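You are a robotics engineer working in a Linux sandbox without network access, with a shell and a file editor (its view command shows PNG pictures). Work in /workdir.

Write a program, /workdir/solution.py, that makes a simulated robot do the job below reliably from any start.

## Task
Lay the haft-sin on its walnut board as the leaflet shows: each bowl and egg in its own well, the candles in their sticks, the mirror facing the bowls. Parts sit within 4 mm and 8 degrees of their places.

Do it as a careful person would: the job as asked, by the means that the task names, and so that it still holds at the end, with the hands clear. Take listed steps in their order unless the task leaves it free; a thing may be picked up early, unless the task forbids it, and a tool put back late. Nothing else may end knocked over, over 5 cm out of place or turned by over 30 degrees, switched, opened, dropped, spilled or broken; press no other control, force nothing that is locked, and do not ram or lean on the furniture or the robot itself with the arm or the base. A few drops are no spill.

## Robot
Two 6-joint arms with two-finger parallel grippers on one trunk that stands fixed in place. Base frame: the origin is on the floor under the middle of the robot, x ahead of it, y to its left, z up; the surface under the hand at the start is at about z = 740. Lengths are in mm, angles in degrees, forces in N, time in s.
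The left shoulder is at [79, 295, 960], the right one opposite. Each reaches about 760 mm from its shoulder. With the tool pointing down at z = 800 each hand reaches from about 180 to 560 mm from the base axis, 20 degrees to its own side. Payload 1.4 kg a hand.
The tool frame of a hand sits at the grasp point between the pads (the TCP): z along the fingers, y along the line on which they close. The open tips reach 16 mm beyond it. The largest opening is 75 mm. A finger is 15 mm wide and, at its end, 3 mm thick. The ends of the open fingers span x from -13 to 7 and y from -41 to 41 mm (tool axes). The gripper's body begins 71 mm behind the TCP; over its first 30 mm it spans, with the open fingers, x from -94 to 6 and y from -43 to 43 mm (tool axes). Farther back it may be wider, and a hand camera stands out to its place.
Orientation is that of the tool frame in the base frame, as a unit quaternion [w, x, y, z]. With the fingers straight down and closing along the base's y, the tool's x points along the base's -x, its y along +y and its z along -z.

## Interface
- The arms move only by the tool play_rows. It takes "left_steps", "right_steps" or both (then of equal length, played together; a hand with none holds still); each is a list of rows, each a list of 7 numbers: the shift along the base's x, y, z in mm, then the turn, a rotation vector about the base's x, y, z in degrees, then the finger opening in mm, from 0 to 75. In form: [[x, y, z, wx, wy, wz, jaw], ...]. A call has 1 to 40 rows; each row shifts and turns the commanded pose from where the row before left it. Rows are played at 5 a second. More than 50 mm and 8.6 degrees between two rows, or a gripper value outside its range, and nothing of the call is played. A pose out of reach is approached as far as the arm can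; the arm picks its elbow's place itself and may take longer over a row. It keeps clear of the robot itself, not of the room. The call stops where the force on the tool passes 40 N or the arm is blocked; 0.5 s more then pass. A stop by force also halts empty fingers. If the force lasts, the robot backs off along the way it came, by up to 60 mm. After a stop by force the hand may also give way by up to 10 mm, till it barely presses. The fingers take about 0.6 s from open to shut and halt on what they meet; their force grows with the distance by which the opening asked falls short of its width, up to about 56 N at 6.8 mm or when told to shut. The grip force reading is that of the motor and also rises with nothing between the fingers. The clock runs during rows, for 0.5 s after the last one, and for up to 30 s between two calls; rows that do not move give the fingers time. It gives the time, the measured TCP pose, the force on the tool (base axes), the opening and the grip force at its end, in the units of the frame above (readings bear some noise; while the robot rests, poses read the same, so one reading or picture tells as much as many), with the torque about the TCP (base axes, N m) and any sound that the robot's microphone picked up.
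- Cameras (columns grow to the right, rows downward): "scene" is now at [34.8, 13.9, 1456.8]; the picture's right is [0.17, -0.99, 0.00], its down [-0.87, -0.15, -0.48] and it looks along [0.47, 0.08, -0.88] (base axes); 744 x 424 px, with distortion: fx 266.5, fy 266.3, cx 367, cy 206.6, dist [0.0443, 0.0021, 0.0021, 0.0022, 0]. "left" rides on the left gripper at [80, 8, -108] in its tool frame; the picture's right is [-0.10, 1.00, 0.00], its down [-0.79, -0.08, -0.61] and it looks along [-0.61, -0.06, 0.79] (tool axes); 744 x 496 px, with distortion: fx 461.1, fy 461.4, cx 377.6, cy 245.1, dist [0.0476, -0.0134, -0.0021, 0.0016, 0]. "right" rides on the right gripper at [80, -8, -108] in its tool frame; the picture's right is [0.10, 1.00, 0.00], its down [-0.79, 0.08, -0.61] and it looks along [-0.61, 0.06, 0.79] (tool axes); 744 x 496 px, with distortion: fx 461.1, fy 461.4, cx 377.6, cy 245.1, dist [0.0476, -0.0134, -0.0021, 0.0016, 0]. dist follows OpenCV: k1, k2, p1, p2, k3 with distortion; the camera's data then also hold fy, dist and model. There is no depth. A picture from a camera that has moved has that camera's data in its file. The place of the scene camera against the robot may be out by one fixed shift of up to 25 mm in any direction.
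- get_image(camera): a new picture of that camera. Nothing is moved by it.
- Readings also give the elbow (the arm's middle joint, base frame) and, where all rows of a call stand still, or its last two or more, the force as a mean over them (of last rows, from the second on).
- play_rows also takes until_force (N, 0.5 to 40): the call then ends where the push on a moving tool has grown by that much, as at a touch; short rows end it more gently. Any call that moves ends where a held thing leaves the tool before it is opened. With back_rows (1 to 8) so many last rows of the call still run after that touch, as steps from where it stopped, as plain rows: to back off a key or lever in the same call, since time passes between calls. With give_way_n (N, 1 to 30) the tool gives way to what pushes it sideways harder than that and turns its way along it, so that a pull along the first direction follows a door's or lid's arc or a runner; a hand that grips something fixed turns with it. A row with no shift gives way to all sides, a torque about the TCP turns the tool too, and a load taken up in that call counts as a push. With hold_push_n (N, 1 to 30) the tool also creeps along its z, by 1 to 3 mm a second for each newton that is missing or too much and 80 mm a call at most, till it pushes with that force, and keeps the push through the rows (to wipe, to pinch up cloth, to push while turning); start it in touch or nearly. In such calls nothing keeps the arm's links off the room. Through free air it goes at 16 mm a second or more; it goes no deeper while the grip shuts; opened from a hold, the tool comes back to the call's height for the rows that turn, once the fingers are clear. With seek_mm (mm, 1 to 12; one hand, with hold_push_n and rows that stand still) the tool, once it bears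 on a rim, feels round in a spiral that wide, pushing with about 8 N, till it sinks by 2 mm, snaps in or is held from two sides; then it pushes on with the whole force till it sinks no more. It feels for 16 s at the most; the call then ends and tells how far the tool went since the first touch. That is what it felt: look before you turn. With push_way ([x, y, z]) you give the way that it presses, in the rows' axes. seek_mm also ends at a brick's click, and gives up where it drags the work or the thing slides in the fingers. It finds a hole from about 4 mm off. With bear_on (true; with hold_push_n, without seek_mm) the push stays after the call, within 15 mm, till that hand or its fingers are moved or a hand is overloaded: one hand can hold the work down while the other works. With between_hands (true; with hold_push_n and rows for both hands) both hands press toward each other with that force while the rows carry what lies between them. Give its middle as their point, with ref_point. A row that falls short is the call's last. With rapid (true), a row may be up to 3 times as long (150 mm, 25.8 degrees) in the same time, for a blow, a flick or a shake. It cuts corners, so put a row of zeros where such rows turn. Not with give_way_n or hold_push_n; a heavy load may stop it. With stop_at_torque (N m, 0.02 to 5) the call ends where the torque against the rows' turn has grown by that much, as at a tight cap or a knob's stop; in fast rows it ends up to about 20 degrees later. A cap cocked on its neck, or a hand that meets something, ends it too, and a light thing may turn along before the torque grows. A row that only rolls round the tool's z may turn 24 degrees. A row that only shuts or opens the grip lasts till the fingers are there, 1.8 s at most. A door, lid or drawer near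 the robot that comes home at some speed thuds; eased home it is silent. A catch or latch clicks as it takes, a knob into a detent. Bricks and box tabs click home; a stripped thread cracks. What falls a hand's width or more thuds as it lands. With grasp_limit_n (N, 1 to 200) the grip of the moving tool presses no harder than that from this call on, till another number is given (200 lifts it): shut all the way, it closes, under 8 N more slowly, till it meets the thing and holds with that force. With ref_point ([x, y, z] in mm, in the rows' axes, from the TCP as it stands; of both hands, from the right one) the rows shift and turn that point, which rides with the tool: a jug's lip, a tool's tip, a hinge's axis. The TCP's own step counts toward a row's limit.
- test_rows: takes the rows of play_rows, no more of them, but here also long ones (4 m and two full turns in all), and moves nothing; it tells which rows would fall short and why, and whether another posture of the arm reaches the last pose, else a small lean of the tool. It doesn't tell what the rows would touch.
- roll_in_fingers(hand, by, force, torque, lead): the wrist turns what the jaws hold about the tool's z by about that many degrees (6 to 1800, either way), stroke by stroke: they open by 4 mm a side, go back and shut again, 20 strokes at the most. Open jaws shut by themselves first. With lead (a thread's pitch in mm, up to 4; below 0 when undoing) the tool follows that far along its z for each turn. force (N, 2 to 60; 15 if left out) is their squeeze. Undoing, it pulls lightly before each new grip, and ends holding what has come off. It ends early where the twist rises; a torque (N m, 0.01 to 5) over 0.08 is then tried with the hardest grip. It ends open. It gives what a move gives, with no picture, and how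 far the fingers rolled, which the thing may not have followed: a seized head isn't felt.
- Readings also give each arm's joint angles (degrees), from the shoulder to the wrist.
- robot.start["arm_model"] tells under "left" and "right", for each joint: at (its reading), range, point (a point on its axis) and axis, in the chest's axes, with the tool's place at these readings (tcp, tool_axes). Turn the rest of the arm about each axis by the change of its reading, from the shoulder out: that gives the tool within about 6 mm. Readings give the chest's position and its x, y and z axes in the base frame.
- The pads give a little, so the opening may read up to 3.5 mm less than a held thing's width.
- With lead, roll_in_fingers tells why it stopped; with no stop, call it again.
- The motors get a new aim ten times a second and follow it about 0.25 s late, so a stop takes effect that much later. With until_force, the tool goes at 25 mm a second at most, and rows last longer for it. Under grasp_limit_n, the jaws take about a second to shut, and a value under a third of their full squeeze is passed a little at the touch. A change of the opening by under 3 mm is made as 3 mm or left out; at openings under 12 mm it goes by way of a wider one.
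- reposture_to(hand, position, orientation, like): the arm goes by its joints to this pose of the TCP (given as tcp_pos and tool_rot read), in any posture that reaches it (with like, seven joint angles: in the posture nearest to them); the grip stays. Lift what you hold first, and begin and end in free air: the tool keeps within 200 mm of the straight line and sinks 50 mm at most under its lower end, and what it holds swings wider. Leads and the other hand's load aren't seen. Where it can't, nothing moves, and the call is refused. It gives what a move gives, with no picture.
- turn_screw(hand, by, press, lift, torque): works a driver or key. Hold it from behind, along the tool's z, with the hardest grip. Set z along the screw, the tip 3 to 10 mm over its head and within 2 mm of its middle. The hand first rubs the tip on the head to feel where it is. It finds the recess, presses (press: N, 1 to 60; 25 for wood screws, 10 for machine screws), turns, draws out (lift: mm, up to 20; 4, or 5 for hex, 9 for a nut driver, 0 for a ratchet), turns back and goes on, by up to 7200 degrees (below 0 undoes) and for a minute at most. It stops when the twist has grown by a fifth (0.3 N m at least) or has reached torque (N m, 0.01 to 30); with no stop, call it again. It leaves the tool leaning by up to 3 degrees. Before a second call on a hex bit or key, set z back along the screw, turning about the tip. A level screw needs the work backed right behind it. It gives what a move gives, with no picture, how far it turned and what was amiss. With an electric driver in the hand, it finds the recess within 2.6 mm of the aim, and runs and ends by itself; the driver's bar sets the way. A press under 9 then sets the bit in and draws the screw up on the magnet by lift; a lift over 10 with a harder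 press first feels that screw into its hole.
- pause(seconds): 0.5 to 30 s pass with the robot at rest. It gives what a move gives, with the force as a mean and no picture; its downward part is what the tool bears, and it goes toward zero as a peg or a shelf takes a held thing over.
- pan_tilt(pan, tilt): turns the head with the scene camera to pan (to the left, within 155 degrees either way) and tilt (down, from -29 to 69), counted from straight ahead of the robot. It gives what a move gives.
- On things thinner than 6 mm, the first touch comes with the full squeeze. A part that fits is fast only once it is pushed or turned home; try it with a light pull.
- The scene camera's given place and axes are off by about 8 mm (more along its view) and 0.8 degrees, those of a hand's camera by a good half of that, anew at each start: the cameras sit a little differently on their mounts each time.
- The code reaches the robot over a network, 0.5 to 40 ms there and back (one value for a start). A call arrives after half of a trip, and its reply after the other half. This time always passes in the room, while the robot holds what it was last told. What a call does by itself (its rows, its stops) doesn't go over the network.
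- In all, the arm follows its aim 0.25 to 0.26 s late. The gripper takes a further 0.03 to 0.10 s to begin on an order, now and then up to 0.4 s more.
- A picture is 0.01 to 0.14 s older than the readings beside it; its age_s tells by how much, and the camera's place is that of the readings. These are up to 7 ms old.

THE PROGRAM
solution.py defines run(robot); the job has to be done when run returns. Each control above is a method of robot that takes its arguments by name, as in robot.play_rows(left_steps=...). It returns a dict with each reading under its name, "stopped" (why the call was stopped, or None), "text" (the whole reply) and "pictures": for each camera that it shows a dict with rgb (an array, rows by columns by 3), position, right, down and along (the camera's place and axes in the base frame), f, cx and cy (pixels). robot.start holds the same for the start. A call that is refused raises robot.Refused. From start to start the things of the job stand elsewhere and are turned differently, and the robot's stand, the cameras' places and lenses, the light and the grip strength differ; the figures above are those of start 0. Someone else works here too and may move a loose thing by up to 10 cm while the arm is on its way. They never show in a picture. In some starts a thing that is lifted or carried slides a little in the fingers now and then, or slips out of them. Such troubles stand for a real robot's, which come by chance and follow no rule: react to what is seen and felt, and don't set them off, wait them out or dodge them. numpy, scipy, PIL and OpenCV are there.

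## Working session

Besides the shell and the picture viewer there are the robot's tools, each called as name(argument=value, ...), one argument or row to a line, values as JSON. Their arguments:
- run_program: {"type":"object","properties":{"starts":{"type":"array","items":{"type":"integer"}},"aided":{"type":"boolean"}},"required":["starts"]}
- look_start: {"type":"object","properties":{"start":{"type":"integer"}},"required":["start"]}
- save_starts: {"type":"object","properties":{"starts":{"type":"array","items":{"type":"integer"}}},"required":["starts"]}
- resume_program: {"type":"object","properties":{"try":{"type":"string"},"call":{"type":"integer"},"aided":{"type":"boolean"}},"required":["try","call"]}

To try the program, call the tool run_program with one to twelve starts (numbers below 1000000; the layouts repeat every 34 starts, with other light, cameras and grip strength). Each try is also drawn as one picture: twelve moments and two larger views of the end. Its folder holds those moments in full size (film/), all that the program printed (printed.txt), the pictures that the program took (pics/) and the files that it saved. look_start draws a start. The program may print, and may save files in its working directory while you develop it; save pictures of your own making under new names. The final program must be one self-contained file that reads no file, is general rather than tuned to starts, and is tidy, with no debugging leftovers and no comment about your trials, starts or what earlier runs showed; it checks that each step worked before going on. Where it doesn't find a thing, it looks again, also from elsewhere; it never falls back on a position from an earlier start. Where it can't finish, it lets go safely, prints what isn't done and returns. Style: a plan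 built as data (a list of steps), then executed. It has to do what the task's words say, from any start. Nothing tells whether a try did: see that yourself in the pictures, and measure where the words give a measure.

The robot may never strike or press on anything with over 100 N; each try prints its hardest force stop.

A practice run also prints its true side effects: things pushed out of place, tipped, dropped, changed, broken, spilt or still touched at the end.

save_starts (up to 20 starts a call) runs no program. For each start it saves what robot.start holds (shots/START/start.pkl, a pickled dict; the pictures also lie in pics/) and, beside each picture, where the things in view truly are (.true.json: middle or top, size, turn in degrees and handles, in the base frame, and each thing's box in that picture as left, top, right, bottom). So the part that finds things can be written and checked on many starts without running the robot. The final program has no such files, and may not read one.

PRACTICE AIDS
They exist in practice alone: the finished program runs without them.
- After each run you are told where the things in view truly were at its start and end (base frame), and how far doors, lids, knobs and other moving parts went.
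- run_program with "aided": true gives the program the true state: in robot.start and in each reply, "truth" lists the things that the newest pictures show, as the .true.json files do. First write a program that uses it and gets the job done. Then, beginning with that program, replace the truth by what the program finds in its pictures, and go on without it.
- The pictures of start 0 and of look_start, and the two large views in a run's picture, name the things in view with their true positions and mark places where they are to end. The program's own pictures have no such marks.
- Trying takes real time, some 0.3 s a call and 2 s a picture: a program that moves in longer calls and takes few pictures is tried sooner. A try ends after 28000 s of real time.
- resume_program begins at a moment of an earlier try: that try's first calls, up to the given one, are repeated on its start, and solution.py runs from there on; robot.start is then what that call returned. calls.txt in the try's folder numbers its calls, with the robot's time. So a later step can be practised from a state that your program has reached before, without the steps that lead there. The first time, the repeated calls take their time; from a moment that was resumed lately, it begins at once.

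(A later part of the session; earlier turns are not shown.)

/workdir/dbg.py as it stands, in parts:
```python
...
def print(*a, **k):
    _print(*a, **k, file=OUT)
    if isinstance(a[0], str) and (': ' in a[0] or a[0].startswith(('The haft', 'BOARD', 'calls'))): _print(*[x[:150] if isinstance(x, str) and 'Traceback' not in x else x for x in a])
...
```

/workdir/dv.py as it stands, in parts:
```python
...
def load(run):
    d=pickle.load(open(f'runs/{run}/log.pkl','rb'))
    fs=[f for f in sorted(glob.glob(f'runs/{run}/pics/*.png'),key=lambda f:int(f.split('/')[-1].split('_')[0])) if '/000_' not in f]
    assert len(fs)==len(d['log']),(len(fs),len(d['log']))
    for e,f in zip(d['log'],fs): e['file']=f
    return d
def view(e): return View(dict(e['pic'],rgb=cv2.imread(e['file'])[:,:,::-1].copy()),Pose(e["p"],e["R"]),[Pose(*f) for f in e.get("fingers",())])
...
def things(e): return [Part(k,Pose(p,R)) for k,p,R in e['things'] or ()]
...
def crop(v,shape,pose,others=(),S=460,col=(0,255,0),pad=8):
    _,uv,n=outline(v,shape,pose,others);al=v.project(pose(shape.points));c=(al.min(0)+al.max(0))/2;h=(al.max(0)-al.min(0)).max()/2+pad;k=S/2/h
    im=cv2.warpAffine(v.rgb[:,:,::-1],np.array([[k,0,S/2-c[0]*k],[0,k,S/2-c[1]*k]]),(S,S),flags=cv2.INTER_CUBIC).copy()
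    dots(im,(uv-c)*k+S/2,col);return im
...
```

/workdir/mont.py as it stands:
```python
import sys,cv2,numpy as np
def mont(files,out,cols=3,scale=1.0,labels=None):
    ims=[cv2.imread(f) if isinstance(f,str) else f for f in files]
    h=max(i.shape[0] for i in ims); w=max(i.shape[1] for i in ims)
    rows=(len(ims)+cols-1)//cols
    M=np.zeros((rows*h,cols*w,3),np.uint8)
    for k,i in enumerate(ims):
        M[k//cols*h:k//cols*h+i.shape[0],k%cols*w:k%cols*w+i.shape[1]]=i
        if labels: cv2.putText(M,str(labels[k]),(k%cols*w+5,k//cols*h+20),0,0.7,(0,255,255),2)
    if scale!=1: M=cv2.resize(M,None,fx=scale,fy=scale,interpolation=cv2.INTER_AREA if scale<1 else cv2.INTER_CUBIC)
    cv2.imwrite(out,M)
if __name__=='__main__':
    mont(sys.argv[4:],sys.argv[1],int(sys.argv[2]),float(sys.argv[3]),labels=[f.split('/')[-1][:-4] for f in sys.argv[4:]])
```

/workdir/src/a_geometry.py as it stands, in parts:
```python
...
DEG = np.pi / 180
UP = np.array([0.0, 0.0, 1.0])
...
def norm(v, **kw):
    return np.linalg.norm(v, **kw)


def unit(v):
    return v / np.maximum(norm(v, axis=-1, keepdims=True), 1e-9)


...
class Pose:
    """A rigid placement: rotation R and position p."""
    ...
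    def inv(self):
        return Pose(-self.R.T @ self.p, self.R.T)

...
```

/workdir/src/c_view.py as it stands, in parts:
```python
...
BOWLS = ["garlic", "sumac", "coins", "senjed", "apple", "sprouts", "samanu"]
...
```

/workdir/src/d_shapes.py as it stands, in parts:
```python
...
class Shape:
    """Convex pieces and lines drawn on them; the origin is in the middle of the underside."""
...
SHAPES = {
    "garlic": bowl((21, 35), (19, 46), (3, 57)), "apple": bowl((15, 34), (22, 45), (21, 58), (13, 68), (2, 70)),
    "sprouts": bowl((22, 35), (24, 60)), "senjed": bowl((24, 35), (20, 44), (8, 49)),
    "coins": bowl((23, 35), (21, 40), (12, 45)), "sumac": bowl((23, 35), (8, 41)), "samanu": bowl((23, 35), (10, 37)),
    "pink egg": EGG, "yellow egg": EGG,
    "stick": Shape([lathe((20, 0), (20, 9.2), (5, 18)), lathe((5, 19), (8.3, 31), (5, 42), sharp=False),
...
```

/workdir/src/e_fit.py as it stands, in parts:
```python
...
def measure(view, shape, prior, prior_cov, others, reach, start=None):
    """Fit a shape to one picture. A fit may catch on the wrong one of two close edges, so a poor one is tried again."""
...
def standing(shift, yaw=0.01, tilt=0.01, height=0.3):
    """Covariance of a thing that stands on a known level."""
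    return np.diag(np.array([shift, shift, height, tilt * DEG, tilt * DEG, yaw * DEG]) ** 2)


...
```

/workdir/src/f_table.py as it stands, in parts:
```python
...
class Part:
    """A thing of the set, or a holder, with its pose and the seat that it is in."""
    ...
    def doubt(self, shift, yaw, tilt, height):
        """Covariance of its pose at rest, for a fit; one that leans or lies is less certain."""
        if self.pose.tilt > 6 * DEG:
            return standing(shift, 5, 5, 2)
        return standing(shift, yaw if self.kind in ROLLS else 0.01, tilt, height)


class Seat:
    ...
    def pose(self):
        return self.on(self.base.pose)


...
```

```bash
cd /workdir && sed -n 171,232p runs/022_start120/log.txt | cut -c1-150; cat dv.py
```

```text
== left candle candle left 40 Grip(width=16, height=48, depth=3, headings=None, cost=0, spare=20) left candle 0 3
#46 c182 pick candle
refit candle [-5.6  4.3 -0.4] [-0. -0.  0.] 0.91
grasp candle [ 0.5  0.3 -0.4] [-0.3 -0.4 -0. ] 0.47 15.1
#47 c189 pick candle
gripped candle [-0.5  0.8  0.7] [ 0.2  0.1 -0.1] 0.76
#48 c192 aim candle
hold candle [-3.1 -0.2  2.4] [ 0.  -1.7 -0. ] 0.72
hold+ candle [-5.8 -0.3  4.6] [ 0.1 -5.6 -0.1] 1.0
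seat stick [-1.7  0.2  0.9] [-0.  -0.2  0. ] 0.7
aim left candle [ 7.9 -3.   9.1] [-0.7 -5.1 -0.5] 6.7
#49 c202 aim candle [0.7 0.  0.5] [ 0.  -0.2  0. ] 26.0
hold candle [-0.  -0.   0.2] [-0.  -0.4  0. ] 1.0
seat stick [-0.4 -0.1  0.3] [ 0.  -0.1  0. ] 0.79
aim left candle [-0.3  0.5  1.8] [-0.2 -2.6 -0.1] 1.7
#50 c211 aim candle [-0.1  0.1 -0.2] [0.  0.1 0. ] 41.0
hold candle [0.  0.  0.2] [-0.1 -0.1  0.1] 0.95
seat stick [-0.5  0.1  0.6] [ 0.  -0.1  0. ] 0.79
aim left candle [ 0.2  0.2 -0. ] [-0.  -0.8 -0.2] 0.51
  lower  [1.4 0.  3.9] [-0.1 -1.4 -0.1] 0.0 -3.5 0.8 0.2
  lower  [0.8 0.1 1. ] [-0.1 -1.  -0.1] 0.0 -4.1 -0.1 -0.6
  lower  [0.5 0.2 0.1] [-0.1 -0.9 -0.2] 1.23 -2.1 0.6 0.7
  lower  [-0.   0.2 -2.7] [-0.1 -0.6 -0.1] 1.1 -3.3 0.2 0.5
  press  [ 1.3  0.2 10.9] [-0.  -0.7 -0.1] 0.94 -0.4 -0.3 1.8
  press  [ 0.8  0.  10.6] [-0.1 -0.7 -0.1] 3.42 -1.3 -0.2 3.2
  press  [ 0.9  0.1 10.5] [-0.1 -0.7 -0.1] 6.25 -0.6 0.4 5.2
  press  [ 1.1 -0.  10.3] [-0.1 -0.8 -0.1] 9.15 -2.2 0.5 5.1
  press  [ 2.5 -0.2  9. ] [-0.1 -1.  -0.1] 10.81 -1.9 0.1 5.8
  press  [ 2.8 -0.1  8.3] [-0.1 -1.   0. ] 13.16 -2.4 0.5 7.3
  press  [ 3.7 -0.2  8.1] [-0.1 -1.2 -0. ] 15.16 -0.1 -0.2 6.9
  press  [ 3.5 -0.2  7.2] [-0.1 -1.1 -0.1] 16.99 -1.1 0.6 7.5
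  press  [ 3.2 -0.2  6.1] [-0.1 -1.  -0. ] 18.9 -2.0 0.2 7.8
  press  [ 2.7 -0.2  5.3] [-0.1 -0.9 -0. ] 20.97 -3.0 0.1 8.0
  press  [ 2.6 -0.2  4.6] [-0.1 -0.8 -0. ] 23.0 -2.7 0.5 9.1
  press  [ 2.3 -0.1  3.5] [-0.1 -0.7 -0. ] 24.7 -2.6 0.0 8.5
  press  [ 3.9 -0.3  0.9] [-0.1 -0.8 -0.1] 24.08 -3.1 0.3 9.3
  press  [ 3.8 -0.3 -0.3] [-0.1 -0.9 -0.1] 25.56 -1.7 0.0 9.7
  press  [ 3.2 -0.1 -1.9] [-0.1 -0.9 -0. ] 26.97 -2.7 -0.9 8.8
  press  [ 2.9 -0.1 -2.5] [-0.1 -0.8 -0. ] 28.25 -3.8 0.1 10.2
  press  [ 3.  -0.2 -2.7] [-0.1 -0.8 -0. ] 30.38 -3.9 -0.5 11.3
  press  [ 3.3 -0.2 -2.8] [-0.1 -0.9 -0. ] 32.8 -3.9 0.1 13.5
  press  [ 3.9 -0.3 -3.3] [-0.1 -1.  -0. ] 35.33 -3.8 0.0 12.2
  press  [ 4.6 -0.3 -3.4] [-0.2 -1.1 -0. ] 38.34 -3.7 0.4 14.0
  press  [ 5.1 -0.5 -3.4] [-0.2 -1.3 -0.1] 41.52 -4.5 -0.4 13.9
  press  [ 5.1 -0.4 -3.5] [-0.2 -1.3 -0. ] 44.56 -4.7 0.0 15.2
  press  [ 5.  -0.4 -3.7] [-0.2 -1.2 -0. ] 47.46 -4.5 -0.6 15.6
  press  [ 4.9 -0.5 -3.9] [-0.2 -1.2 -0. ] 50.45 -5.4 0.1 17.3
  press  [ 4.6 -0.4 -4.1] [-0.2 -1.2 -0. ] 53.34 -5.4 0.9 17.6
#51 c241 standoff  [ 2.1 -0.4  4. ] [-0.  -0.1 -0. ] 31.0
hold candle [-0.6 -0.1  0.6] [-0.  -0.6  0. ] 0.97
seat stick [ 1.6 -0.2  0.8] [ 0.   0.2 -0. ] 0.44
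pressed left candle [ 6.1 -0.8  0.3] [0. 0. 0.] 1.9
#52 c243 aim candle [-0.1 -0.2 -0.7] [-0.1  0.1 -0. ] 38.0
hold candle [-0.7 -0.1  0.6] [-0.  -0.8  0. ] 0.87
seat stick [0.8 0.3 0.8] [-0.1  0.  -0. ] 0.42
aim left candle [ -6.1  -0.2 -12.9] [-0.1  0.8 -0.1] 4.49
#53 c252 aim candle [ 0.  -0.1  0.1] [-0.1 -0.   0. ] 32.0
hold candle [-0.7 -0.1  0.5] [ 0.  -0.7  0. ] 0.49
hold+ candle [-18.5   0.6   7. ] [ -0.3 -20.2   0.3] 0.71
seat stick [-0.1  0.2  0.1] [-0. -0.  0.] 0.31
aim left candle [18.  -0.8  5.6] [ -1.5 -19.5  -0.3] 19.06
#54 c255 aim candle [0.1 0.2 0.3] [-0.1 -0.1  0.1] 72.0
import sys,glob,pickle,json,os
from mont import mont
exec(''.join(open(f).read() for f in sorted(glob.glob('/workdir/src/*.py'))))
np.set_printoptions(precision=2,suppress=True,linewidth=200)
def load(run):
    d=pickle.load(open(f'runs/{run}/log.pkl','rb'))
    fs=[f for f in sorted(glob.glob(f'runs/{run}/pics/*.png'),key=lambda f:int(f.split('/')[-1].split('_')[0])) if '/000_' not in f]
    assert len(fs)==len(d['log']),(len(fs),len(d['log']))
    for e,f in zip(d['log'],fs): e['file']=f
    return d
def view(e): return View(dict(e['pic'],rgb=cv2.imread(e['file'])[:,:,::-1].copy()),Pose(e["p"],e["R"]),[Pose(*f) for f in e.get("fingers",())])
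def rect(v,c,half,z0,z1,s=8,side=None,step=10,up=UP):
    c=np.array(c,float)
    if side is None: side=unit(np.cross(c-v.pose.p,UP))
    a,b=np.meshgrid(np.arange(-half*s,half*s)/s,z1-np.arange((z1-z0)*s)/s)
    uv=v.project(c+a[...,None]*side+b[...,None]*up).astype(np.float32)
    im=cv2.remap(v.rgb[:,:,::-1],uv,None,cv2.INTER_CUBIC).copy();o=im.copy()
    for x in range(-half//step*step,half,step): cv2.line(o,((x+half)*s,0),((x+half)*s,9999),(0,255,0));cv2.putText(im,str(x),((x+half)*s,12),0,.45,(0,0,255),1)
    for z in range(z0//step*step,z1,step): cv2.line(o,(0,(z1-z)*s),(9999,(z1-z)*s),(0,255,0));cv2.putText(im,str(z),(0,(z1-z)*s),0,.45,(0,0,255),1)
    return cv2.addWeighted(im,.65,o,.35,0)
def truth(d,n,k=0):
    t=[t for t in d['truth'] if n in t['name']][k];return np.array([*t['centre'][:2],744.])
def arms(d,s):
    class Rb: start=pickle.load(open(f'shots/{s}/start.pkl','rb'))
    A={h:Arm(Rb,h) for h in('left','right')}
    for h,a in A.items(): a.cal=d['cal'][h];a.camera_design=Pose(*d['design'][h])
    return A
KIND={'garlic bowl':'garlic','sumac bowl':'sumac','coin bowl':'coins','oleaster bowl':'senjed','apple bowl':'apple','sprout bowl':'sprouts','pudding bowl':'samanu','pink painted egg ornament':'pink egg','yellow painted egg ornament':'yellow egg','brass candlestick':'stick','red candle':'candle','brass mirror foot':'foot','arched mirror':'mirror'}
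def tpose(t):
    k=KIND[t['name']];return Pose.upright([*t['centre'][:2],t['foot_top_z'][0]],(t['yaw']+90)*DEG if k in('foot','mirror') else 0)
def things(e): return [Part(k,Pose(p,R)) for k,p,R in e['things'] or ()]
def dots(im,uv,col,r=1.):
    for u in uv:
        if np.abs(u).max()<5000: cv2.circle(im,(int(u[0]*16),int(u[1]*16)),int(16*r),col,-1,cv2.LINE_AA,4)
def crop(v,shape,pose,others=(),S=460,col=(0,255,0),pad=8):
    _,uv,n=outline(v,shape,pose,others);al=v.project(pose(shape.points));c=(al.min(0)+al.max(0))/2;h=(al.max(0)-al.min(0)).max()/2+pad;k=S/2/h
    im=cv2.warpAffine(v.rgb[:,:,::-1],np.array([[k,0,S/2-c[0]*k],[0,k,S/2-c[1]*k]]),(S,S),flags=cv2.INTER_CUBIC).copy()
    dots(im,(uv-c)*k+S/2,col);return im
def over(e,k=1.25,rows=400,T=None,flip=False):
    v=view(e);im=cv2.resize(v.rgb[:rows,:,::-1],None,fx=k,fy=k,interpolation=cv2.INTER_CUBIC).copy();T=T or things(e);o=(k-1)/2
    if e['board']:
        uv=v.project(Pose(*e['board'])(MARKS[0]));dots(im,uv[v.at(v.cover(T,0),uv)==0]*k+o,(255,255,0),.8)
    for t in T: dots(im,outline(v,t.shape,t.pose,[u for u in T if u is not t])[1]*k+o,(0,255,0),.7)
    return im
def show(run,idx,cols=2,k=1.25,rows=400):
    L=load(run)['log'];mont([over(L[i],k,rows) for i in idx],'v/m.png',cols,1,[f"{i} {L[i]['tag']}" for i in idx])
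def truths(L):
    T=[]
    for e in L[::-1]:
        for t in e['truth']:
            if not any(u['name']==t['name'] and norm(np.subtract(u['centre'],t['centre']))<3 for u in T): T.append(t)
    B=[t for t in T if 'board' in t['name']][-1];b=Pose(*L[-1]['board'])
    to=b@Pose.upright(np.array(B['centre'])+[0,0,11],(B['yaw']+90)*DEG).inv()
    return b,[Part(KIND[t['name']],to@tpose(t)) for t in T if t['name'] in KIND]
```

```bash
cd /workdir && sed -n 158,208p runs/022_start200/log.txt | cut -c1-150; for s in 104 110 107 194 198; do echo == $s; grep -E "^(== .*candle|refit candle|gripped candle|hold\+? candle|pressed .*candle|seated\? candle)" runs/022_start$s/log.txt | head -24 | cut -c1-110; done
```

```text
== left candle candle left 35 Grip(width=16, height=48, depth=3, headings=None, cost=0, spare=20) left candle 0 2
#42 c172 pick candle
refit candle [-1.7  7.2 -0.4] [-0. -0. -0.] 0.93
grasp candle [ 0.4 -0.8  1.3] [-0.7 -0.6  0.2] 0.83 15.0
#43 c177 pick candle
gripped candle [0.7 0.1 0.6] [ 0.2 -0.  -0.2] 0.85
#44 c180 aim candle [0.6 0.4 0.2] [ 0.1 -0.1  0.1] 39.0
hold candle [ 1.1 -0.1 -0.2] [-0.1  0.8  0.1] 0.54
hold+ candle [-6.5 -1.2  4.4] [ 0.7 -8.6 -0.4] 1.0
seat stick [-0.9  0.4  1.2] [-0.  -0.1  0. ] 0.73
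aim left candle [ 8.3 -4.6 11.6] [-3.  -7.8 -0.3] 7.25
#45 c191 aim candle [-0.2 -0.1  0.7] [-0.1  0.  -0.1] 63.0
hold candle [-0.   0.1 -0.1] [-0.1  0.7  0.1] 0.97
seat stick [-0.6  0.3  0.8] [-0. -0.  0.] 0.83
aim left candle [-2.6 -0.9  0.2] [-0.5 -1.1 -0.6] 2.89
#46 c196 aim candle [-0.1  0.1  0.4] [-0.1  0.  -0. ] 55.0
hold candle [-0.1  0.1 -0.2] [-0.1  0.7  0.1] 0.99
seat stick [-0.4  0.   0.6] [-0. -0. -0.] 0.83
aim left candle [0.2 0.6 0.1] [-0.2 -1.2 -0.2] 0.88
  lower  [1.3 0.7 2.9] [-0.2 -1.6 -0.2] 0.64 -3.2 1.4 0.2
  lower  [-0.2  1.  -1.1] [-0.1 -1.  -0.2] 0.0 -3.5 0.6 -1.0
  lower  [-0.1  0.9 -1.3] [-0.1 -1.  -0.2] 2.05 -1.7 0.5 0.8
  lower  [-0.1  0.9 -2.1] [-0.1 -0.9 -0.2] 3.2 -2.6 0.6 2.6
  lower  [ 0.   0.9 -2.5] [-0.1 -0.9 -0.2] 4.09 -3.5 0.8 3.0
  press  [ 1.5  0.2 11.3] [-0.2 -1.  -0.1] 4.14 -2.0 0.5 4.2
  press  [ 1.1  0.  10.1] [-0.2 -0.9 -0.1] 5.43 -2.5 1.4 4.7
  press  [ 1.5 -0.1 10. ] [-0.2 -1.  -0.1] 8.35 -0.7 0.3 5.0
  press  [ 1.  -0.3  7.9] [-0.3 -0.8  0.1] 9.18 -1.9 0.3 5.9
  press  [ 1.1 -0.2  5.4] [-0.2 -0.6  0. ] 9.56 -2.6 0.6 6.8
  press  [ 1.  -0.2  4.6] [-0.2 -0.5  0. ] 11.53 -3.0 0.9 7.4
  press  [ 1.2 -0.2  2.5] [-0.2 -0.7  0. ] 12.48 -2.3 0.2 7.7
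  press  [ 1.3 -0.3 -0.1] [-0.2 -0.5  0.1] 12.81 -2.6 0.8 8.2
  press  [ 1.6 -0.4 -0.5] [-0.2 -0.5  0. ] 15.38 -2.9 0.0 9.8
  press  [ 2.1 -0.5 -0.8] [-0.2 -0.7  0. ] 18.03 -3.3 0.3 12.1
  press  [ 2.7 -0.7 -0.9] [-0.3 -0.8  0.1] 20.95 -4.9 0.5 11.9
  press  [ 3.6 -1.1 -1. ] [-0.3 -0.9  0. ] 23.84 -3.2 0.5 13.7
  press  [ 4.7 -1.3 -0.9] [-0.4 -1.2  0. ] 26.75 -4.2 0.9 13.3
  press  [ 5.5 -1.5 -0.8] [-0.4 -1.3  0.1] 29.64 -3.6 0.3 15.0
  press  [ 5.8 -1.7 -1.1] [-0.5 -1.4 -0. ] 32.43 -5.0 0.4 17.0
  press  [ 5.8 -1.6 -1.2] [-0.5 -1.4  0. ] 35.53 -3.3 -0.7 16.5
  press  [ 5.6 -1.7 -1.3] [-0.5 -1.3  0. ] 38.44 -4.1 0.4 17.7
  press  [ 5.3 -1.6 -1.7] [-0.5 -1.3  0. ] 41.12 -3.0 0.2 18.6
  press  [ 5.2 -1.5 -2. ] [-0.4 -1.2  0. ] 43.84 -5.0 0.9 19.0
  press  [ 6.  -1.8 -2.1] [-0.5 -1.5  0. ] 46.97 -4.1 -0.5 20.8
  press  [ 6.1 -1.7 -2.2] [-0.5 -1.5 -0. ] 49.97 -3.6 -0.1 21.1
  press  [ 5.9 -1.7 -2.7] [-0.5 -1.4  0. ] 52.51 -4.4 0.6 21.8
#47 c224 standoff  [ 1.6 -0.1  5. ] [-0.2 -0.2  0. ] 37.0
hold candle [-1.   0.1  0.1] [-0.1 -0.4  0. ] 1.0
seat stick [1.1 0.1 0. ] [-0.  0. -0.] 0.27
pressed left candle [ 9.4 -2.1  3.3] [0. 0. 0.] 2.89
#48 c226 aim candle [-0.9  0.2 -0.2] [-0.1  0.2 -0. ] 66.0
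== 104
== left candle candle left 60 Grip(width=16, height=65, depth=7, headings=None, cost=2, spare=20) left candle 
refit candle [ 0.4 -0.6 -0.3] [ 0. -0. -0.] 0.96
gripped candle [ 0.3 -0.8 -0.8] [-0.1 -0.2  0.1] 1.0
hold candle [-0.4 -0.2  0. ] [ 0.1 -0.3 -0.2] 0.91
hold candle [-0.5 -0.4  0.6] [ 0.2 -0.5 -0.3] 0.94
hold candle [ 1.1 -0.5 -1.9] [ 0.2  1.4 -0.4] 0.94
pressed left candle [ 2.5 -0.5 -0.2] [0. 0. 0.] 0.74
seated? candle [ 0.7 -0.8 -0.6] [-0.1  0.4 -0. ] 0.97
== right candle candle right 40 Grip(width=16, height=48, depth=3, headings=None, cost=0, spare=20) right cand
refit candle [ 1.3  1.1 -0.2] [-0. -0.  0.] 1.0
gripped candle [-0.9  0.8 -0.4] [ 0.2  0.  -0.1] 0.95
hold candle [-0.4  0.1  0.4] [-0.  -0.7  0. ] 0.97
hold candle [-0.   0.1 -0. ] [-0.1 -0.4  0. ] 0.92
hold candle [ 0.5  0.1 -0.7] [-0.1  0.9  0.1] 0.97
pressed right candle [ 2.5  1.4 -0.3] [0. 0. 0.] 1.09
seated? candle [ 1.   1.4 -0.6] [-0.3  0.5  0. ] 0.98
seated? candle [ 0.7 -0.  -0.7] [-0.6 -0.4  0. ] 0.99
seated? candle [-0.   0.2 -0. ] [-0.2 -0.   0. ] 1.0
== 110
== left candle candle right 25 Grip(width=16, height=48, depth=3, headings=None, cost=0, spare=20) left candle
refit candle [-0.3 -0.  -0.1] [ 0. -0. -0.] 0.99
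gripped candle [-0.5  0.4 -0.2] [ 0.1  0.1 -0. ] 0.89
hold candle [-0.9  0.2  0.2] [-0.2 -0.4  0.1] 0.95
hold candle [-0.9  0.2  0.3] [-0.2 -0.5  0.1] 0.97
hold candle [-0.9  0.2  0. ] [-0.3 -0.2  0.1] 0.92
hold candle [-0.6  0.2 -0.7] [-0.4  0.5  0.3] 0.98
hold candle [-0.5  0.3 -0.1] [-0.4  0.   0.2] 0.88
pressed left candle [ 1.6  1.7 -0.7] [0. 0. 0.] 0.09
seated? candle [ 0.8  1.5 -0.2] [-0.6  0.6 -0. ] 0.99
== right candle candle right 20 Grip(width=16, height=48, depth=3, headings=None, cost=0, spare=20) right cand
refit candle [-0.3 -0.2 -0.1] [-0. -0. -0.] 0.94
gripped candle [-1.2  1.  -0.5] [-0.   0.2  0. ] 0.79
hold candle [-1.6  0.3  0.4] [-0.3 -1.5  0.1] 0.98
hold candle [-1.5  0.4  0.4] [-0.3 -1.3  0.1] 0.97
hold candle [ 0.1  0.4 -0.1] [-0.3  0.3  0.1] 1.0
pressed right candle [ 0.9  0.5 -0.9] [0. 0. 0.] 1.01
seated? candle [ 1.4  1.  -0.1] [-0.4  0.8  0. ] 0.99
seated? candle [0. 0. 0.] [0. 0. 0.] 0.0
seated? candle [0. 0. 0.] [0. 0. 0.] 0.0
seated? candle [ 0.2  0.2 -0.1] [-0.2 -0.   0. ] 1.0
seated? candle [ 0.3  0.2 -0. ] [-0.1  0.1 -0. ] 0.94
== 107
== left candle candle left 50 Grip(width=16, height=48, depth=3, headings=None, cost=0, spare=20) left candle 
refit candle [-1.2 -0.2 -0.3] [ 0. -0. -0.] 0.88
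gripped candle [-0.5 -0.1 -0.2] [-0.1 -0.   0.1] 0.95
hold candle [-1.  -0.2  1.5] [ 0.2 -1.9 -0.2] 0.93
hold candle [-0.8 -0.2  1.2] [ 0.2 -1.4 -0.2] 0.92
hold candle [-0.9 -0.2  1.2] [ 0.2 -1.5 -0.2] 0.87
hold candle [ 0.5 -0.1 -0.4] [ 0.1  0.7 -0.2] 0.88
pressed left candle [ 3.5 -0.8 -0.9] [0. 0. 0.] 0.94
seated? candle [ 1.1 -0.1 -0.2] [ 0.2  0.4 -0. ] 0.99
== right candle candle right 35 Grip(width=16, height=48, depth=3, headings=None, cost=0, spare=20) right cand
refit candle [ 3.9 -2.7  0.1] [-0.  0.  0.] 1.0
gripped candle [-1.   0.1 -1.6] [ 0.1 -0.1 -0.1] 0.93
hold candle [ 1.8 -0.1  0.1] [0.  0.2 0. ] 1.0
hold candle [ 2.  -0.1 -0.3] [ 0.   0.7 -0. ] 0.97
hold candle [ 2.  -0.1 -0.4] [ 0.   0.8 -0. ] 0.97
hold candle [ 1.5 -0.  -0.2] [ 0.   0.7 -0. ] 0.94
pressed right candle [ 3.5  2.2 -0.5] [0. 0. 0.] 0.2
seated? candle [1.5 1.4 0. ] [-0.4  0.8  0. ] 0.99
seated? candle [0. 0. 0.] [0. 0. 0.] 0.0
seated? candle [ 0.5  0.  -0.3] [-0.4 -0.2 -0. ] 1.0
seated? candle [ 0.5  0.2 -0. ] [-0.1  0.2 -0. ] 0.95
== 194
== left candle candle left 60 Grip(width=16, height=65, depth=7, headings=None, cost=2, spare=20) left candle 
refit candle [ 1.3 -1.  -0.3] [-0.  0. -0.] 0.83
gripped candle [ 0.3  0.6 -1. ] [-0.1 -0.2  0.3] 0.98
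hold candle [-0.1 -0.1  0.2] [ 0.1 -0.2 -0.1] 0.94
hold candle [ 0.  -0.2  0. ] [ 0.1 -0.1 -0.1] 0.97
hold candle [ 0.8 -0.4 -1.3] [ 0.2  1.  -0.3] 0.98
pressed left candle [ 2.4 -0.6 -5.8] [0. 0. 0.] 0.24
seated? candle [ 1.9 -0.5 -0.8] [0.1 0.9 0. ] 1.0
== right candle candle right 40 Grip(width=16, height=48, depth=3, headings=None, cost=0, spare=20) right cand
refit candle [-2.   0.5 -0.3] [-0. -0. -0.] 0.99
gripped candle [-1.   0.2 -0.2] [ 0.4  0.1 -0.3] 0.74
hold candle [-3.3  0.1  2.6] [-0.1 -3.3  0.1] 0.98
hold candle [-3.4  0.2  2.5] [-0.2 -3.3  0.1] 0.95
hold candle [-3.2  0.2  2.3] [-0.2 -3.   0.1] 0.94
hold candle [-3.2  0.2  2.2] [-0.2 -3.   0.1] 0.95
hold candle [-1.4  0.   0.7] [-0.1 -0.3  0.1] 0.97
pressed right candle [ 0.1  0.1 -0.3] [0. 0. 0.] 1.71
seated? candle [ 0.9  1.  -0.5] [-0.2  0.4  0. ] 0.97
seated? candle [0. 0. 0.] [0. 0. 0.] 0.0
seated? candle [ 0.8 -0.2  0.6] [-0.   0.1  0. ] 1.0
seated? candle [0. 0. 0.] [0. 0. 0.] 0.0
seated? candle [0.3 0.2 0.4] [ 0.  0. -0.] 1.0
== 198
== left candle candle right 30 Grip(width=16, height=48, depth=3, headings=None, cost=0, spare=20) left candle
refit candle [-0.8  0.4 -0.1] [ 0. -0.  0.] 0.98
gripped candle [-1.1 -0.6 -0.2] [-0.   0.1  0. ] 0.85
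hold candle [-2.1  0.1  0.5] [-0.2 -1.4  0.1] 0.95
hold candle [-2.2 -0.   1. ] [ 0.1 -1.7 -0. ] 1.0
hold candle [-2.3 -0.1  1.4] [ 0.1 -2.1 -0.1] 0.91
hold candle [-0.6 -0.1  0.8] [ 0.1 -0.4 -0.1] 0.9
pressed left candle [ 0.5  0.7 -1.2] [0. 0. 0.] 0.92
seated? candle [ 0.4  1.3 -0.3] [-0.5  0.2  0. ] 1.0
== right candle candle right 20 Grip(width=16, height=48, depth=3, headings=None, cost=0, spare=20) right cand
refit candle [-0.1 -0.2 -0.1] [ 0. -0. -0.] 0.95
gripped candle [-0.5 -1.  -0. ] [-0.1  0.1  0. ] 0.9
hold candle [-1.3 -0.2  0.3] [ 0.1 -1.4 -0. ] 1.0
hold candle [-1.2 -0.2  0.2] [ 0.2 -1.2 -0.1] 0.97
hold candle [-1.2 -0.2  0.2] [ 0.2 -1.3 -0.1] 0.97
hold candle [-0.3 -0.2 -0.3] [ 0.2 -0.2 -0.1] 0.95
pressed right candle [ 1.7  0.8 -0.8] [0. 0. 0.] 0.5
seated? candle [ 0.8  0.1 -0.3] [-0.3  0.4 -0. ] 0.98
seated? candle [-0. -0.  0.] [-0.  0. -0.] 1.0
seated? candle [ 0.6 -0.  -0.1] [0.3 0.  0. ] 1.0
```

```bash
cd /workdir && export OMP_NUM_THREADS=1 && cat stiff.py; cat > cfit.py <<'EOF'
from dv import *
C=Shape(SHAPES['candle'].pieces+SHAPES['candle holder'].pieces)
ims=[];lab=[]
for run in sys.argv[1:]:
    L=load(run)['log']
    for i,e in enumerate(L):
        if e['tag']=='pick candle' and e['load'] is not None and L[i-1]['tag']=='pick candle':
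            for j in (i-1,i,i+1):
                f=L[j];v=view(f);T=things(f);k=e['load']
                p=T[k].pose
                ims.append(crop(v,SHAPES['candle'],p,S=330,pad=45));lab.append(f'{run[-3:]} {j}')
            break
mont(ims,'v/m.png',3,1,lab)
EOF
python3 cfit.py 022_start120 022_start200 022_start104
```

```text
from dv import *
for r in sys.argv[1:]:
    d=pickle.load(open(f'runs/{r}/log.pkl','rb'))
    class Rb: start=None
    st=dict(d['start']);Rb.start=st
    for h in('left','right'):
        a=Arm(Rb,h);cmd=a.chain(a.q)[0];X=[]
        for n,name,k,rep in d['play']:
            if name=='play_rows' and h+'_steps' in k:
                for row in k[h+'_steps']: cmd=cmd.moved(np.r_[row[:3],np.array(row[3:6])*DEG])
                a.read(rep)
                if rep['stopped'] or 'out of reach' in rep['text']: break
                c=a.link_angles(cmd.p,cmd.R);J=a.jacobian(a.q)
                tau=J[:3].T@np.array(rep[h+'_wrist_force'])/1000+J[3:].T@np.array(rep[h+'_moment'])
                X.append(np.r_[(c-a.q)/DEG,tau,a.weight_torques(a.q)])
        X=np.array(X);o=[];X=np.diff(X,axis=0);X=X[np.abs(X[:,12:]).max(1)<.1]
        for j in range(6):
            A=np.c_[X[:,j],np.ones(len(X))];w=np.linalg.lstsq(A,X[:,6+j],rcond=None)[0];o.append('%.3f(%.3f,%.2f)'%(w[0],w[1],(A@w-X[:,6+j]).std()))
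        print(r,h,len(X),*o)
```

View /workdir/v/m.png

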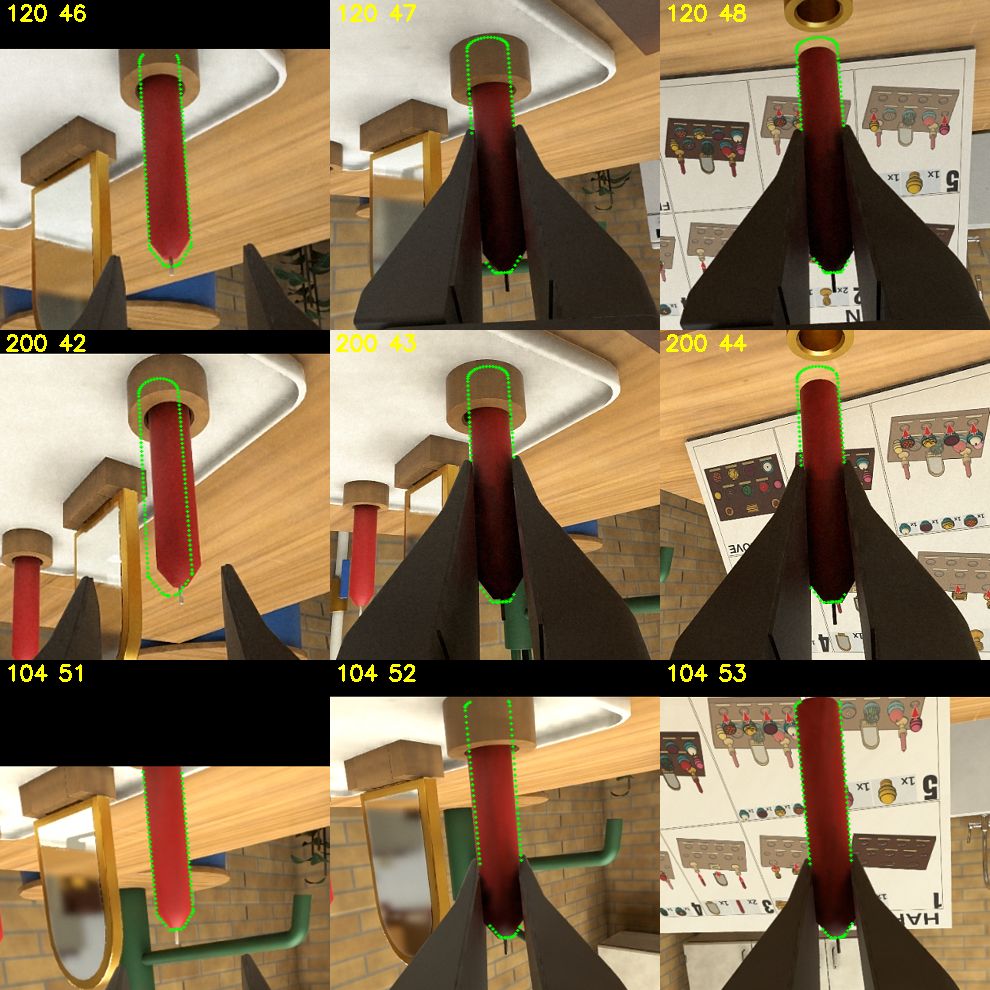

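```bash
cd /workdir && export OMP_NUM_THREADS=1 && cat > cfit2.py <<'EOF'
from dv import *
S=SHAPES['candle'];C=Shape(S.pieces+SHAPES['candle holder'].pieces)
np.set_printoptions(precision=1)
for run in [r.split('/')[-1] for g in sys.argv[1:] for r in sorted(glob.glob('runs/'+g))]:
    try: L=load(run)['log']
    except Exception as x: continue
    n=0
    for i,e in enumerate(L[:-1]):
        if e['tag']=='pick candle' and e['load'] is not None and L[i-1]['tag']=='pick candle' and n<2:
            n+=1;k=e['load']
            f=L[i-1];v=view(f);T=things(f);p=T[k].pose
            if p.tilt>.2: continue
            H=[t for t in T if t.kind=='candle holder' and norm(t.pose.p-p.p)<6]
            oth=[t for t in T if t is not T[k]]+[Part('board',Pose(*f['board']))];oth2=[t for t in oth if t not in H]
            tool=Pose(*e['tool']);hd=unit(tool.R[:,2]*[1,1,0]);F=np.array([hd,np.cross(UP,hd),UP]);pitch=np.arccos(-tool.R[2,2])/DEG
            # reference: the first picture with the candle lifted, tilt as at the grasp
            g=L[i+1];vg=view(g);Tg=things(g);tg=Pose(*g['tool']);pg=Tg[k].pose
            ref,sh=measure(vg,S,pg,np.diag(np.r_[6,6,6,.3*DEG,.3*DEG,.001]**2),[t for t in Tg if t is not Tg[k]],14)
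            ref=tool@tg.inv()@ref
            out=[]
            for shape,o,h in((S,oth,.3),(S,oth,2.5),(C,oth2,2.5)):
                q,s=measure(v,shape,p,standing(6,.01,.01,h),o,30);out.append(f'{F@(q.p-ref.p)} {s:.2f}')
            ve=view(e);q2,s=measure(ve,C,q,standing(3,.01,.7,2),oth2,10);out.append(f'{F@(q2.p-ref.p)} {s:.2f}')
            print(run[:3],run[9:],e['cam'][0],round(pitch),int(f['tracked']),f'{sh:.2f}',' | '.join(out))
EOF
python3 cfit2.py '022_*' '018_*' '017_*'
```

```text
022 104 l 62 0 0.91 [ 1.   0.9 -0.5] 0.96 | [ 1.1  0.9 -0.9] 1.00 | [ 1.1  0.9 -0.9] 1.00 | [-0.6  1.1 -0.8] 0.68
022 104 r 40 0 0.97 [-0.8 -0.9 -0.9] 1.00 | [ 1.  -0.8 -1.5] 0.99 | [-1.1 -0.9 -1. ] 0.98 | [-1.6 -1.1 -0. ] 0.86
022 107 l 51 0 0.89 [-0.7  0.2 -0.6] 0.88 | [ 0.3  0.2 -1.4] 0.99 | [-1.5  0.3 -1.4] 0.99 | [-1.2  1.2 -0.3] 0.82
022 107 r 36 0 1.00 [ 1.5  0.  -0.8] 1.00 | [-0.3 -0.1 -0.1] 0.98 | [-2.1 -0.2  0.4] 0.99 | [-1.8  0.   1.1] 0.85
022 110 r 25 1 0.95 [-1.4 -0.5 -0.4] 0.99 | [-0.2 -0.4 -1.2] 0.99 | [-1.  -0.5 -0.7] 0.99 | [-1.7 -0.7  0.2] 0.95
022 110 r 20 0 0.98 [-3.  -1.4 -0.4] 0.94 | [-1.2 -1.3 -1.7] 0.99 | [-1.6 -1.4 -1.4] 0.98 | [-1.9 -1.1  0.7] 0.92
022 120 l 41 0 0.97 [-6.9 -0.5 -0.1] 0.91 | [ 0.  -0.7 -2.5] 1.00 | [-1.4 -0.6 -2.2] 0.98 | [-1.7 -0.3 -0.1] 0.95
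022 188 l 41 0 0.73 [-4.2 -0.2 -1.6] 0.78 | [ 3.9 -0.9 -4.4] 1.00 | [ 2.1 -0.8 -4. ] 0.99 | [ 1.6  0.1 -2. ] 0.90
022 188 r 15 0 0.98 [-2.4 -0.5  0.4] 0.91 | [-0.7 -0.4 -1.2] 0.99 | [-2.4 -0.5  0.3] 0.95 | [-2.3 -1.2  1.2] 0.91
022 194 l 61 0 0.93 [ 1.1 -0.5 -0.2] 0.83 | [ 1.  -0.5 -1.2] 1.00 | [ 1.  -0.5 -1.2] 1.00 | [-1.1  0.3 -0.6] 0.99
022 194 r 41 0 0.98 [-4.2 -0.3 -1. ] 0.99 | [ 0.  -0.  -2.4] 1.00 | [-2.  -0.1 -1.9] 0.99 | [-1.7 -0.7 -0.1] 0.83
022 198 r 31 0 0.92 [-3.1  0.5 -1. ] 0.98 | [-0.6  0.6 -2.2] 0.98 | [-1.5  0.6 -1.8] 0.97 | [-1.6  0.8 -0.6] 0.77
022 198 r 20 1 1.00 [-2.2  1.2  0.3] 0.95 | [-1.1  1.2 -0.5] 0.95 | [-1.5  1.2 -0.2] 0.98 | [-2.2  1.1  0.7] 0.96
022 200 l 36 0 0.80 [-3.1  0.8 -1.6] 0.93 | [ 3.4  0.6 -4. ] 1.00 | [ 2.   0.7 -3.6] 0.98 | [ 2.  -1.  -2.7] 0.83
022 200 r 50 0 0.59 [ 6.6 -0.6  4.1] 0.92 | [10.4 -0.5  3. ] 0.96 | [ 6.6 -0.7  3.4] 0.98 | [ 7.4 -0.5  4.9] 0.86
018 102 l 36 0 0.97 [-3.9  0.1  0.5] 0.96 | [ 0.2 -0.  -1.2] 0.97 | [-1.8  0.1 -0.5] 0.97 | [-1.7 -0.4  0.1] 0.92
018 102 r 26 0 1.00 [-3.5  0.6 -0.4] 0.98 | [-1.4  0.8 -1.7] 0.99 | [-2.8  0.7 -0.9] 0.98 | [-2.1  0.9  0.5] 0.87
018 104 l 62 0 0.97 [0.9 0.5 0.4] 0.95 | [ 0.9  0.5 -0.1] 1.00 | [-1.1  0.6 -0.3] 1.00 | [-2.   1.1 -0.5] 0.62
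018 104 r 41 0 0.96 [ 0.8  0.6 -0.9] 0.98 | [ 1.6  0.6 -1.1] 0.99 | [-0.7  0.5 -0.7] 0.98 | [-1.4 -0.1 -0.2] 0.95
018 107 l 51 0 0.88 [ 0.8 -0.4 -0. ] 0.84 | [ 0.3 -0.4 -2.5] 1.00 | [-1.6 -0.3 -2.3] 0.98 | [-1.4 -0.3 -0.3] 0.89
018 107 r 36 0 1.00 [ 2.9  0.  -2. ] 1.00 | [ 0.6 -0.1 -1.1] 0.98 | [-1.1 -0.2 -0.5] 1.00 | [-2.  -1.1 -0.5] 0.70
018 108 r 45 0 0.96 [ 1.7 -1.9 -1.1] 0.99 | [ 0.9 -1.9 -0.9] 0.99 | [-0.9 -2.  -0.7] 0.96 | [-1.4 -1.4 -0.4] 0.84
018 108 r 21 0 1.00 [-3.6 -0.7  0.2] 0.98 | [-0.8 -0.5 -1.8] 0.99 | [-1.6 -0.6 -1.3] 0.99 | [-2.2  0.4  0.8] 0.91
018 115 r 46 1 0.92 [-0.6 -1.3 -0.8] 0.97 | [ 0.5 -1.3 -1.1] 0.96 | [-0.5 -1.3 -1. ] 0.97 | [-1.7 -1.4 -0.4] 0.81
018 115 r 25 0 1.00 [-5.6 -0.5  0.5] 0.94 | [-2.1 -0.2 -1.7] 1.00 | [-2.7 -0.2 -1.4] 0.99 | [-2.2 -0.4  0.4] 0.81
018 120 l 41 0 1.00 [ 0.2 -0.5  1.4] 0.77 | [-0.  -0.5 -2.5] 1.00 | [-1.3 -0.4 -2.1] 0.99 | [-1.6 -0.5 -0.1] 0.87
018 120 r 35 0 1.00 [ 0.2  0.4 -0.6] 0.99 | [ 0.9  0.5 -0.9] 0.98 | [-1.1  0.4 -0.2] 0.97 | [-1.8  0.2  0.1] 0.94
018 126 l 61 0 0.98 [0.8 0.1 0.5] 0.73 | [ 0.6  0.1 -1. ] 1.00 | [ 0.6  0.1 -1. ] 1.00 | [-1.3  0.2 -0.4] 0.95
018 126 r 41 0 0.94 [ 0.   0.5 -1.2] 0.98 | [ 1.3  0.6 -1.7] 1.00 | [-0.7  0.5 -1.1] 0.98 | [-1.4  0.7 -0.5] 0.84
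```

```bash
cd /workdir && export OMP_NUM_THREADS=1 && cat > cfit3.py <<'EOF'
from dv import *
from collections import defaultdict
np.set_printoptions(precision=1)
R=defaultdict(list)
for run in [r.split('/')[-1] for g in sys.argv[1:] for r in sorted(glob.glob('runs/'+g))]:
    if run in('022_start188','022_start200','022_start120'): continue
    try: L=load(run)['log']
    except Exception as x: continue
    for i,e in enumerate(L[:-1]):
        if e['tag'].startswith('pick') and e['load'] is not None and L[i-1]['tag']==e['tag']:
            k=e['load'];f=L[i-1];v=view(f);T=things(f);P=T[k];p=P.pose
            if p.tilt>.2: continue
            oth=[t for t in T if t is not P]+[Part('board',Pose(*f['board']))]
            a,sa=measure(v,P.shape,p,P.doubt(6,6,.01,.3),oth,30);b,sb=measure(v,P.shape,p,P.doubt(6,6,.01,2.5),oth,30)
            R[('bowl' if P.kind in BOWLS else P.kind[-6:] if 'egg' not in P.kind else 'egg',int(f['tracked']))].append([b.p[2]-p.p[2],norm((a.p-b.p)[:2]),sa,sb])
for k in sorted(R):
    A=np.array(R[k]);print(k,len(A),'dz %.1f +- %.1f (%.1f..%.1f)'%(A[:,0].mean(),A[:,0].std(),A[:,0].min(),A[:,0].max()),'dxy %.1f max %.1f'%(A[:,1].mean(),A[:,1].max()),'share %.2f (%.2f) -> %.2f (%.2f)'%(A[:,2].mean(),A[:,2].min(),A[:,3].mean(),A[:,3].min()))
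EOF
python3 cfit3.py '022_*' '018_*'
```

```text
('bowl', 0) 46 dz -1.1 +- 0.6 (-2.3..-0.0) dxy 0.8 max 3.4 share 0.86 (0.64) -> 0.87 (0.72)
('bowl', 1) 40 dz -0.1 +- 0.5 (-0.9..1.6) dxy 0.4 max 8.5 share 0.86 (0.71) -> 0.87 (0.73)
('candle', 0) 21 dz -1.1 +- 1.1 (-3.9..1.1) dxy 1.5 max 4.3 share 0.94 (0.73) -> 0.99 (0.97)
('candle', 1) 3 dz -0.8 +- 0.2 (-0.9..-0.5) dxy 1.1 max 1.2 share 0.97 (0.95) -> 0.97 (0.95)
('egg', 0) 9 dz 0.6 +- 0.8 (-0.6..2.2) dxy 0.6 max 1.4 share 0.84 (0.72) -> 0.86 (0.81)
('egg', 1) 32 dz 0.9 +- 0.9 (-0.6..3.1) dxy 0.8 max 2.2 share 0.82 (0.69) -> 0.86 (0.76)
('foot', 0) 5 dz -0.7 +- 0.6 (-1.5..0.2) dxy 0.7 max 1.4 share 0.92 (0.88) -> 0.94 (0.88)
('foot', 1) 16 dz -0.7 +- 0.5 (-1.6..0.1) dxy 0.6 max 1.0 share 0.87 (0.78) -> 0.88 (0.80)
('mirror', 0) 14 dz -1.0 +- 1.0 (-2.5..1.2) dxy 0.6 max 1.2 share 0.85 (0.65) -> 0.88 (0.70)
('stick', 0) 16 dz 0.3 +- 1.1 (-1.4..3.3) dxy 0.8 max 4.2 share 0.78 (0.68) -> 0.79 (0.71)
('stick', 1) 15 dz -0.1 +- 0.6 (-1.3..1.0) dxy 0.4 max 0.9 share 0.77 (0.69) -> 0.77 (0.69)
```

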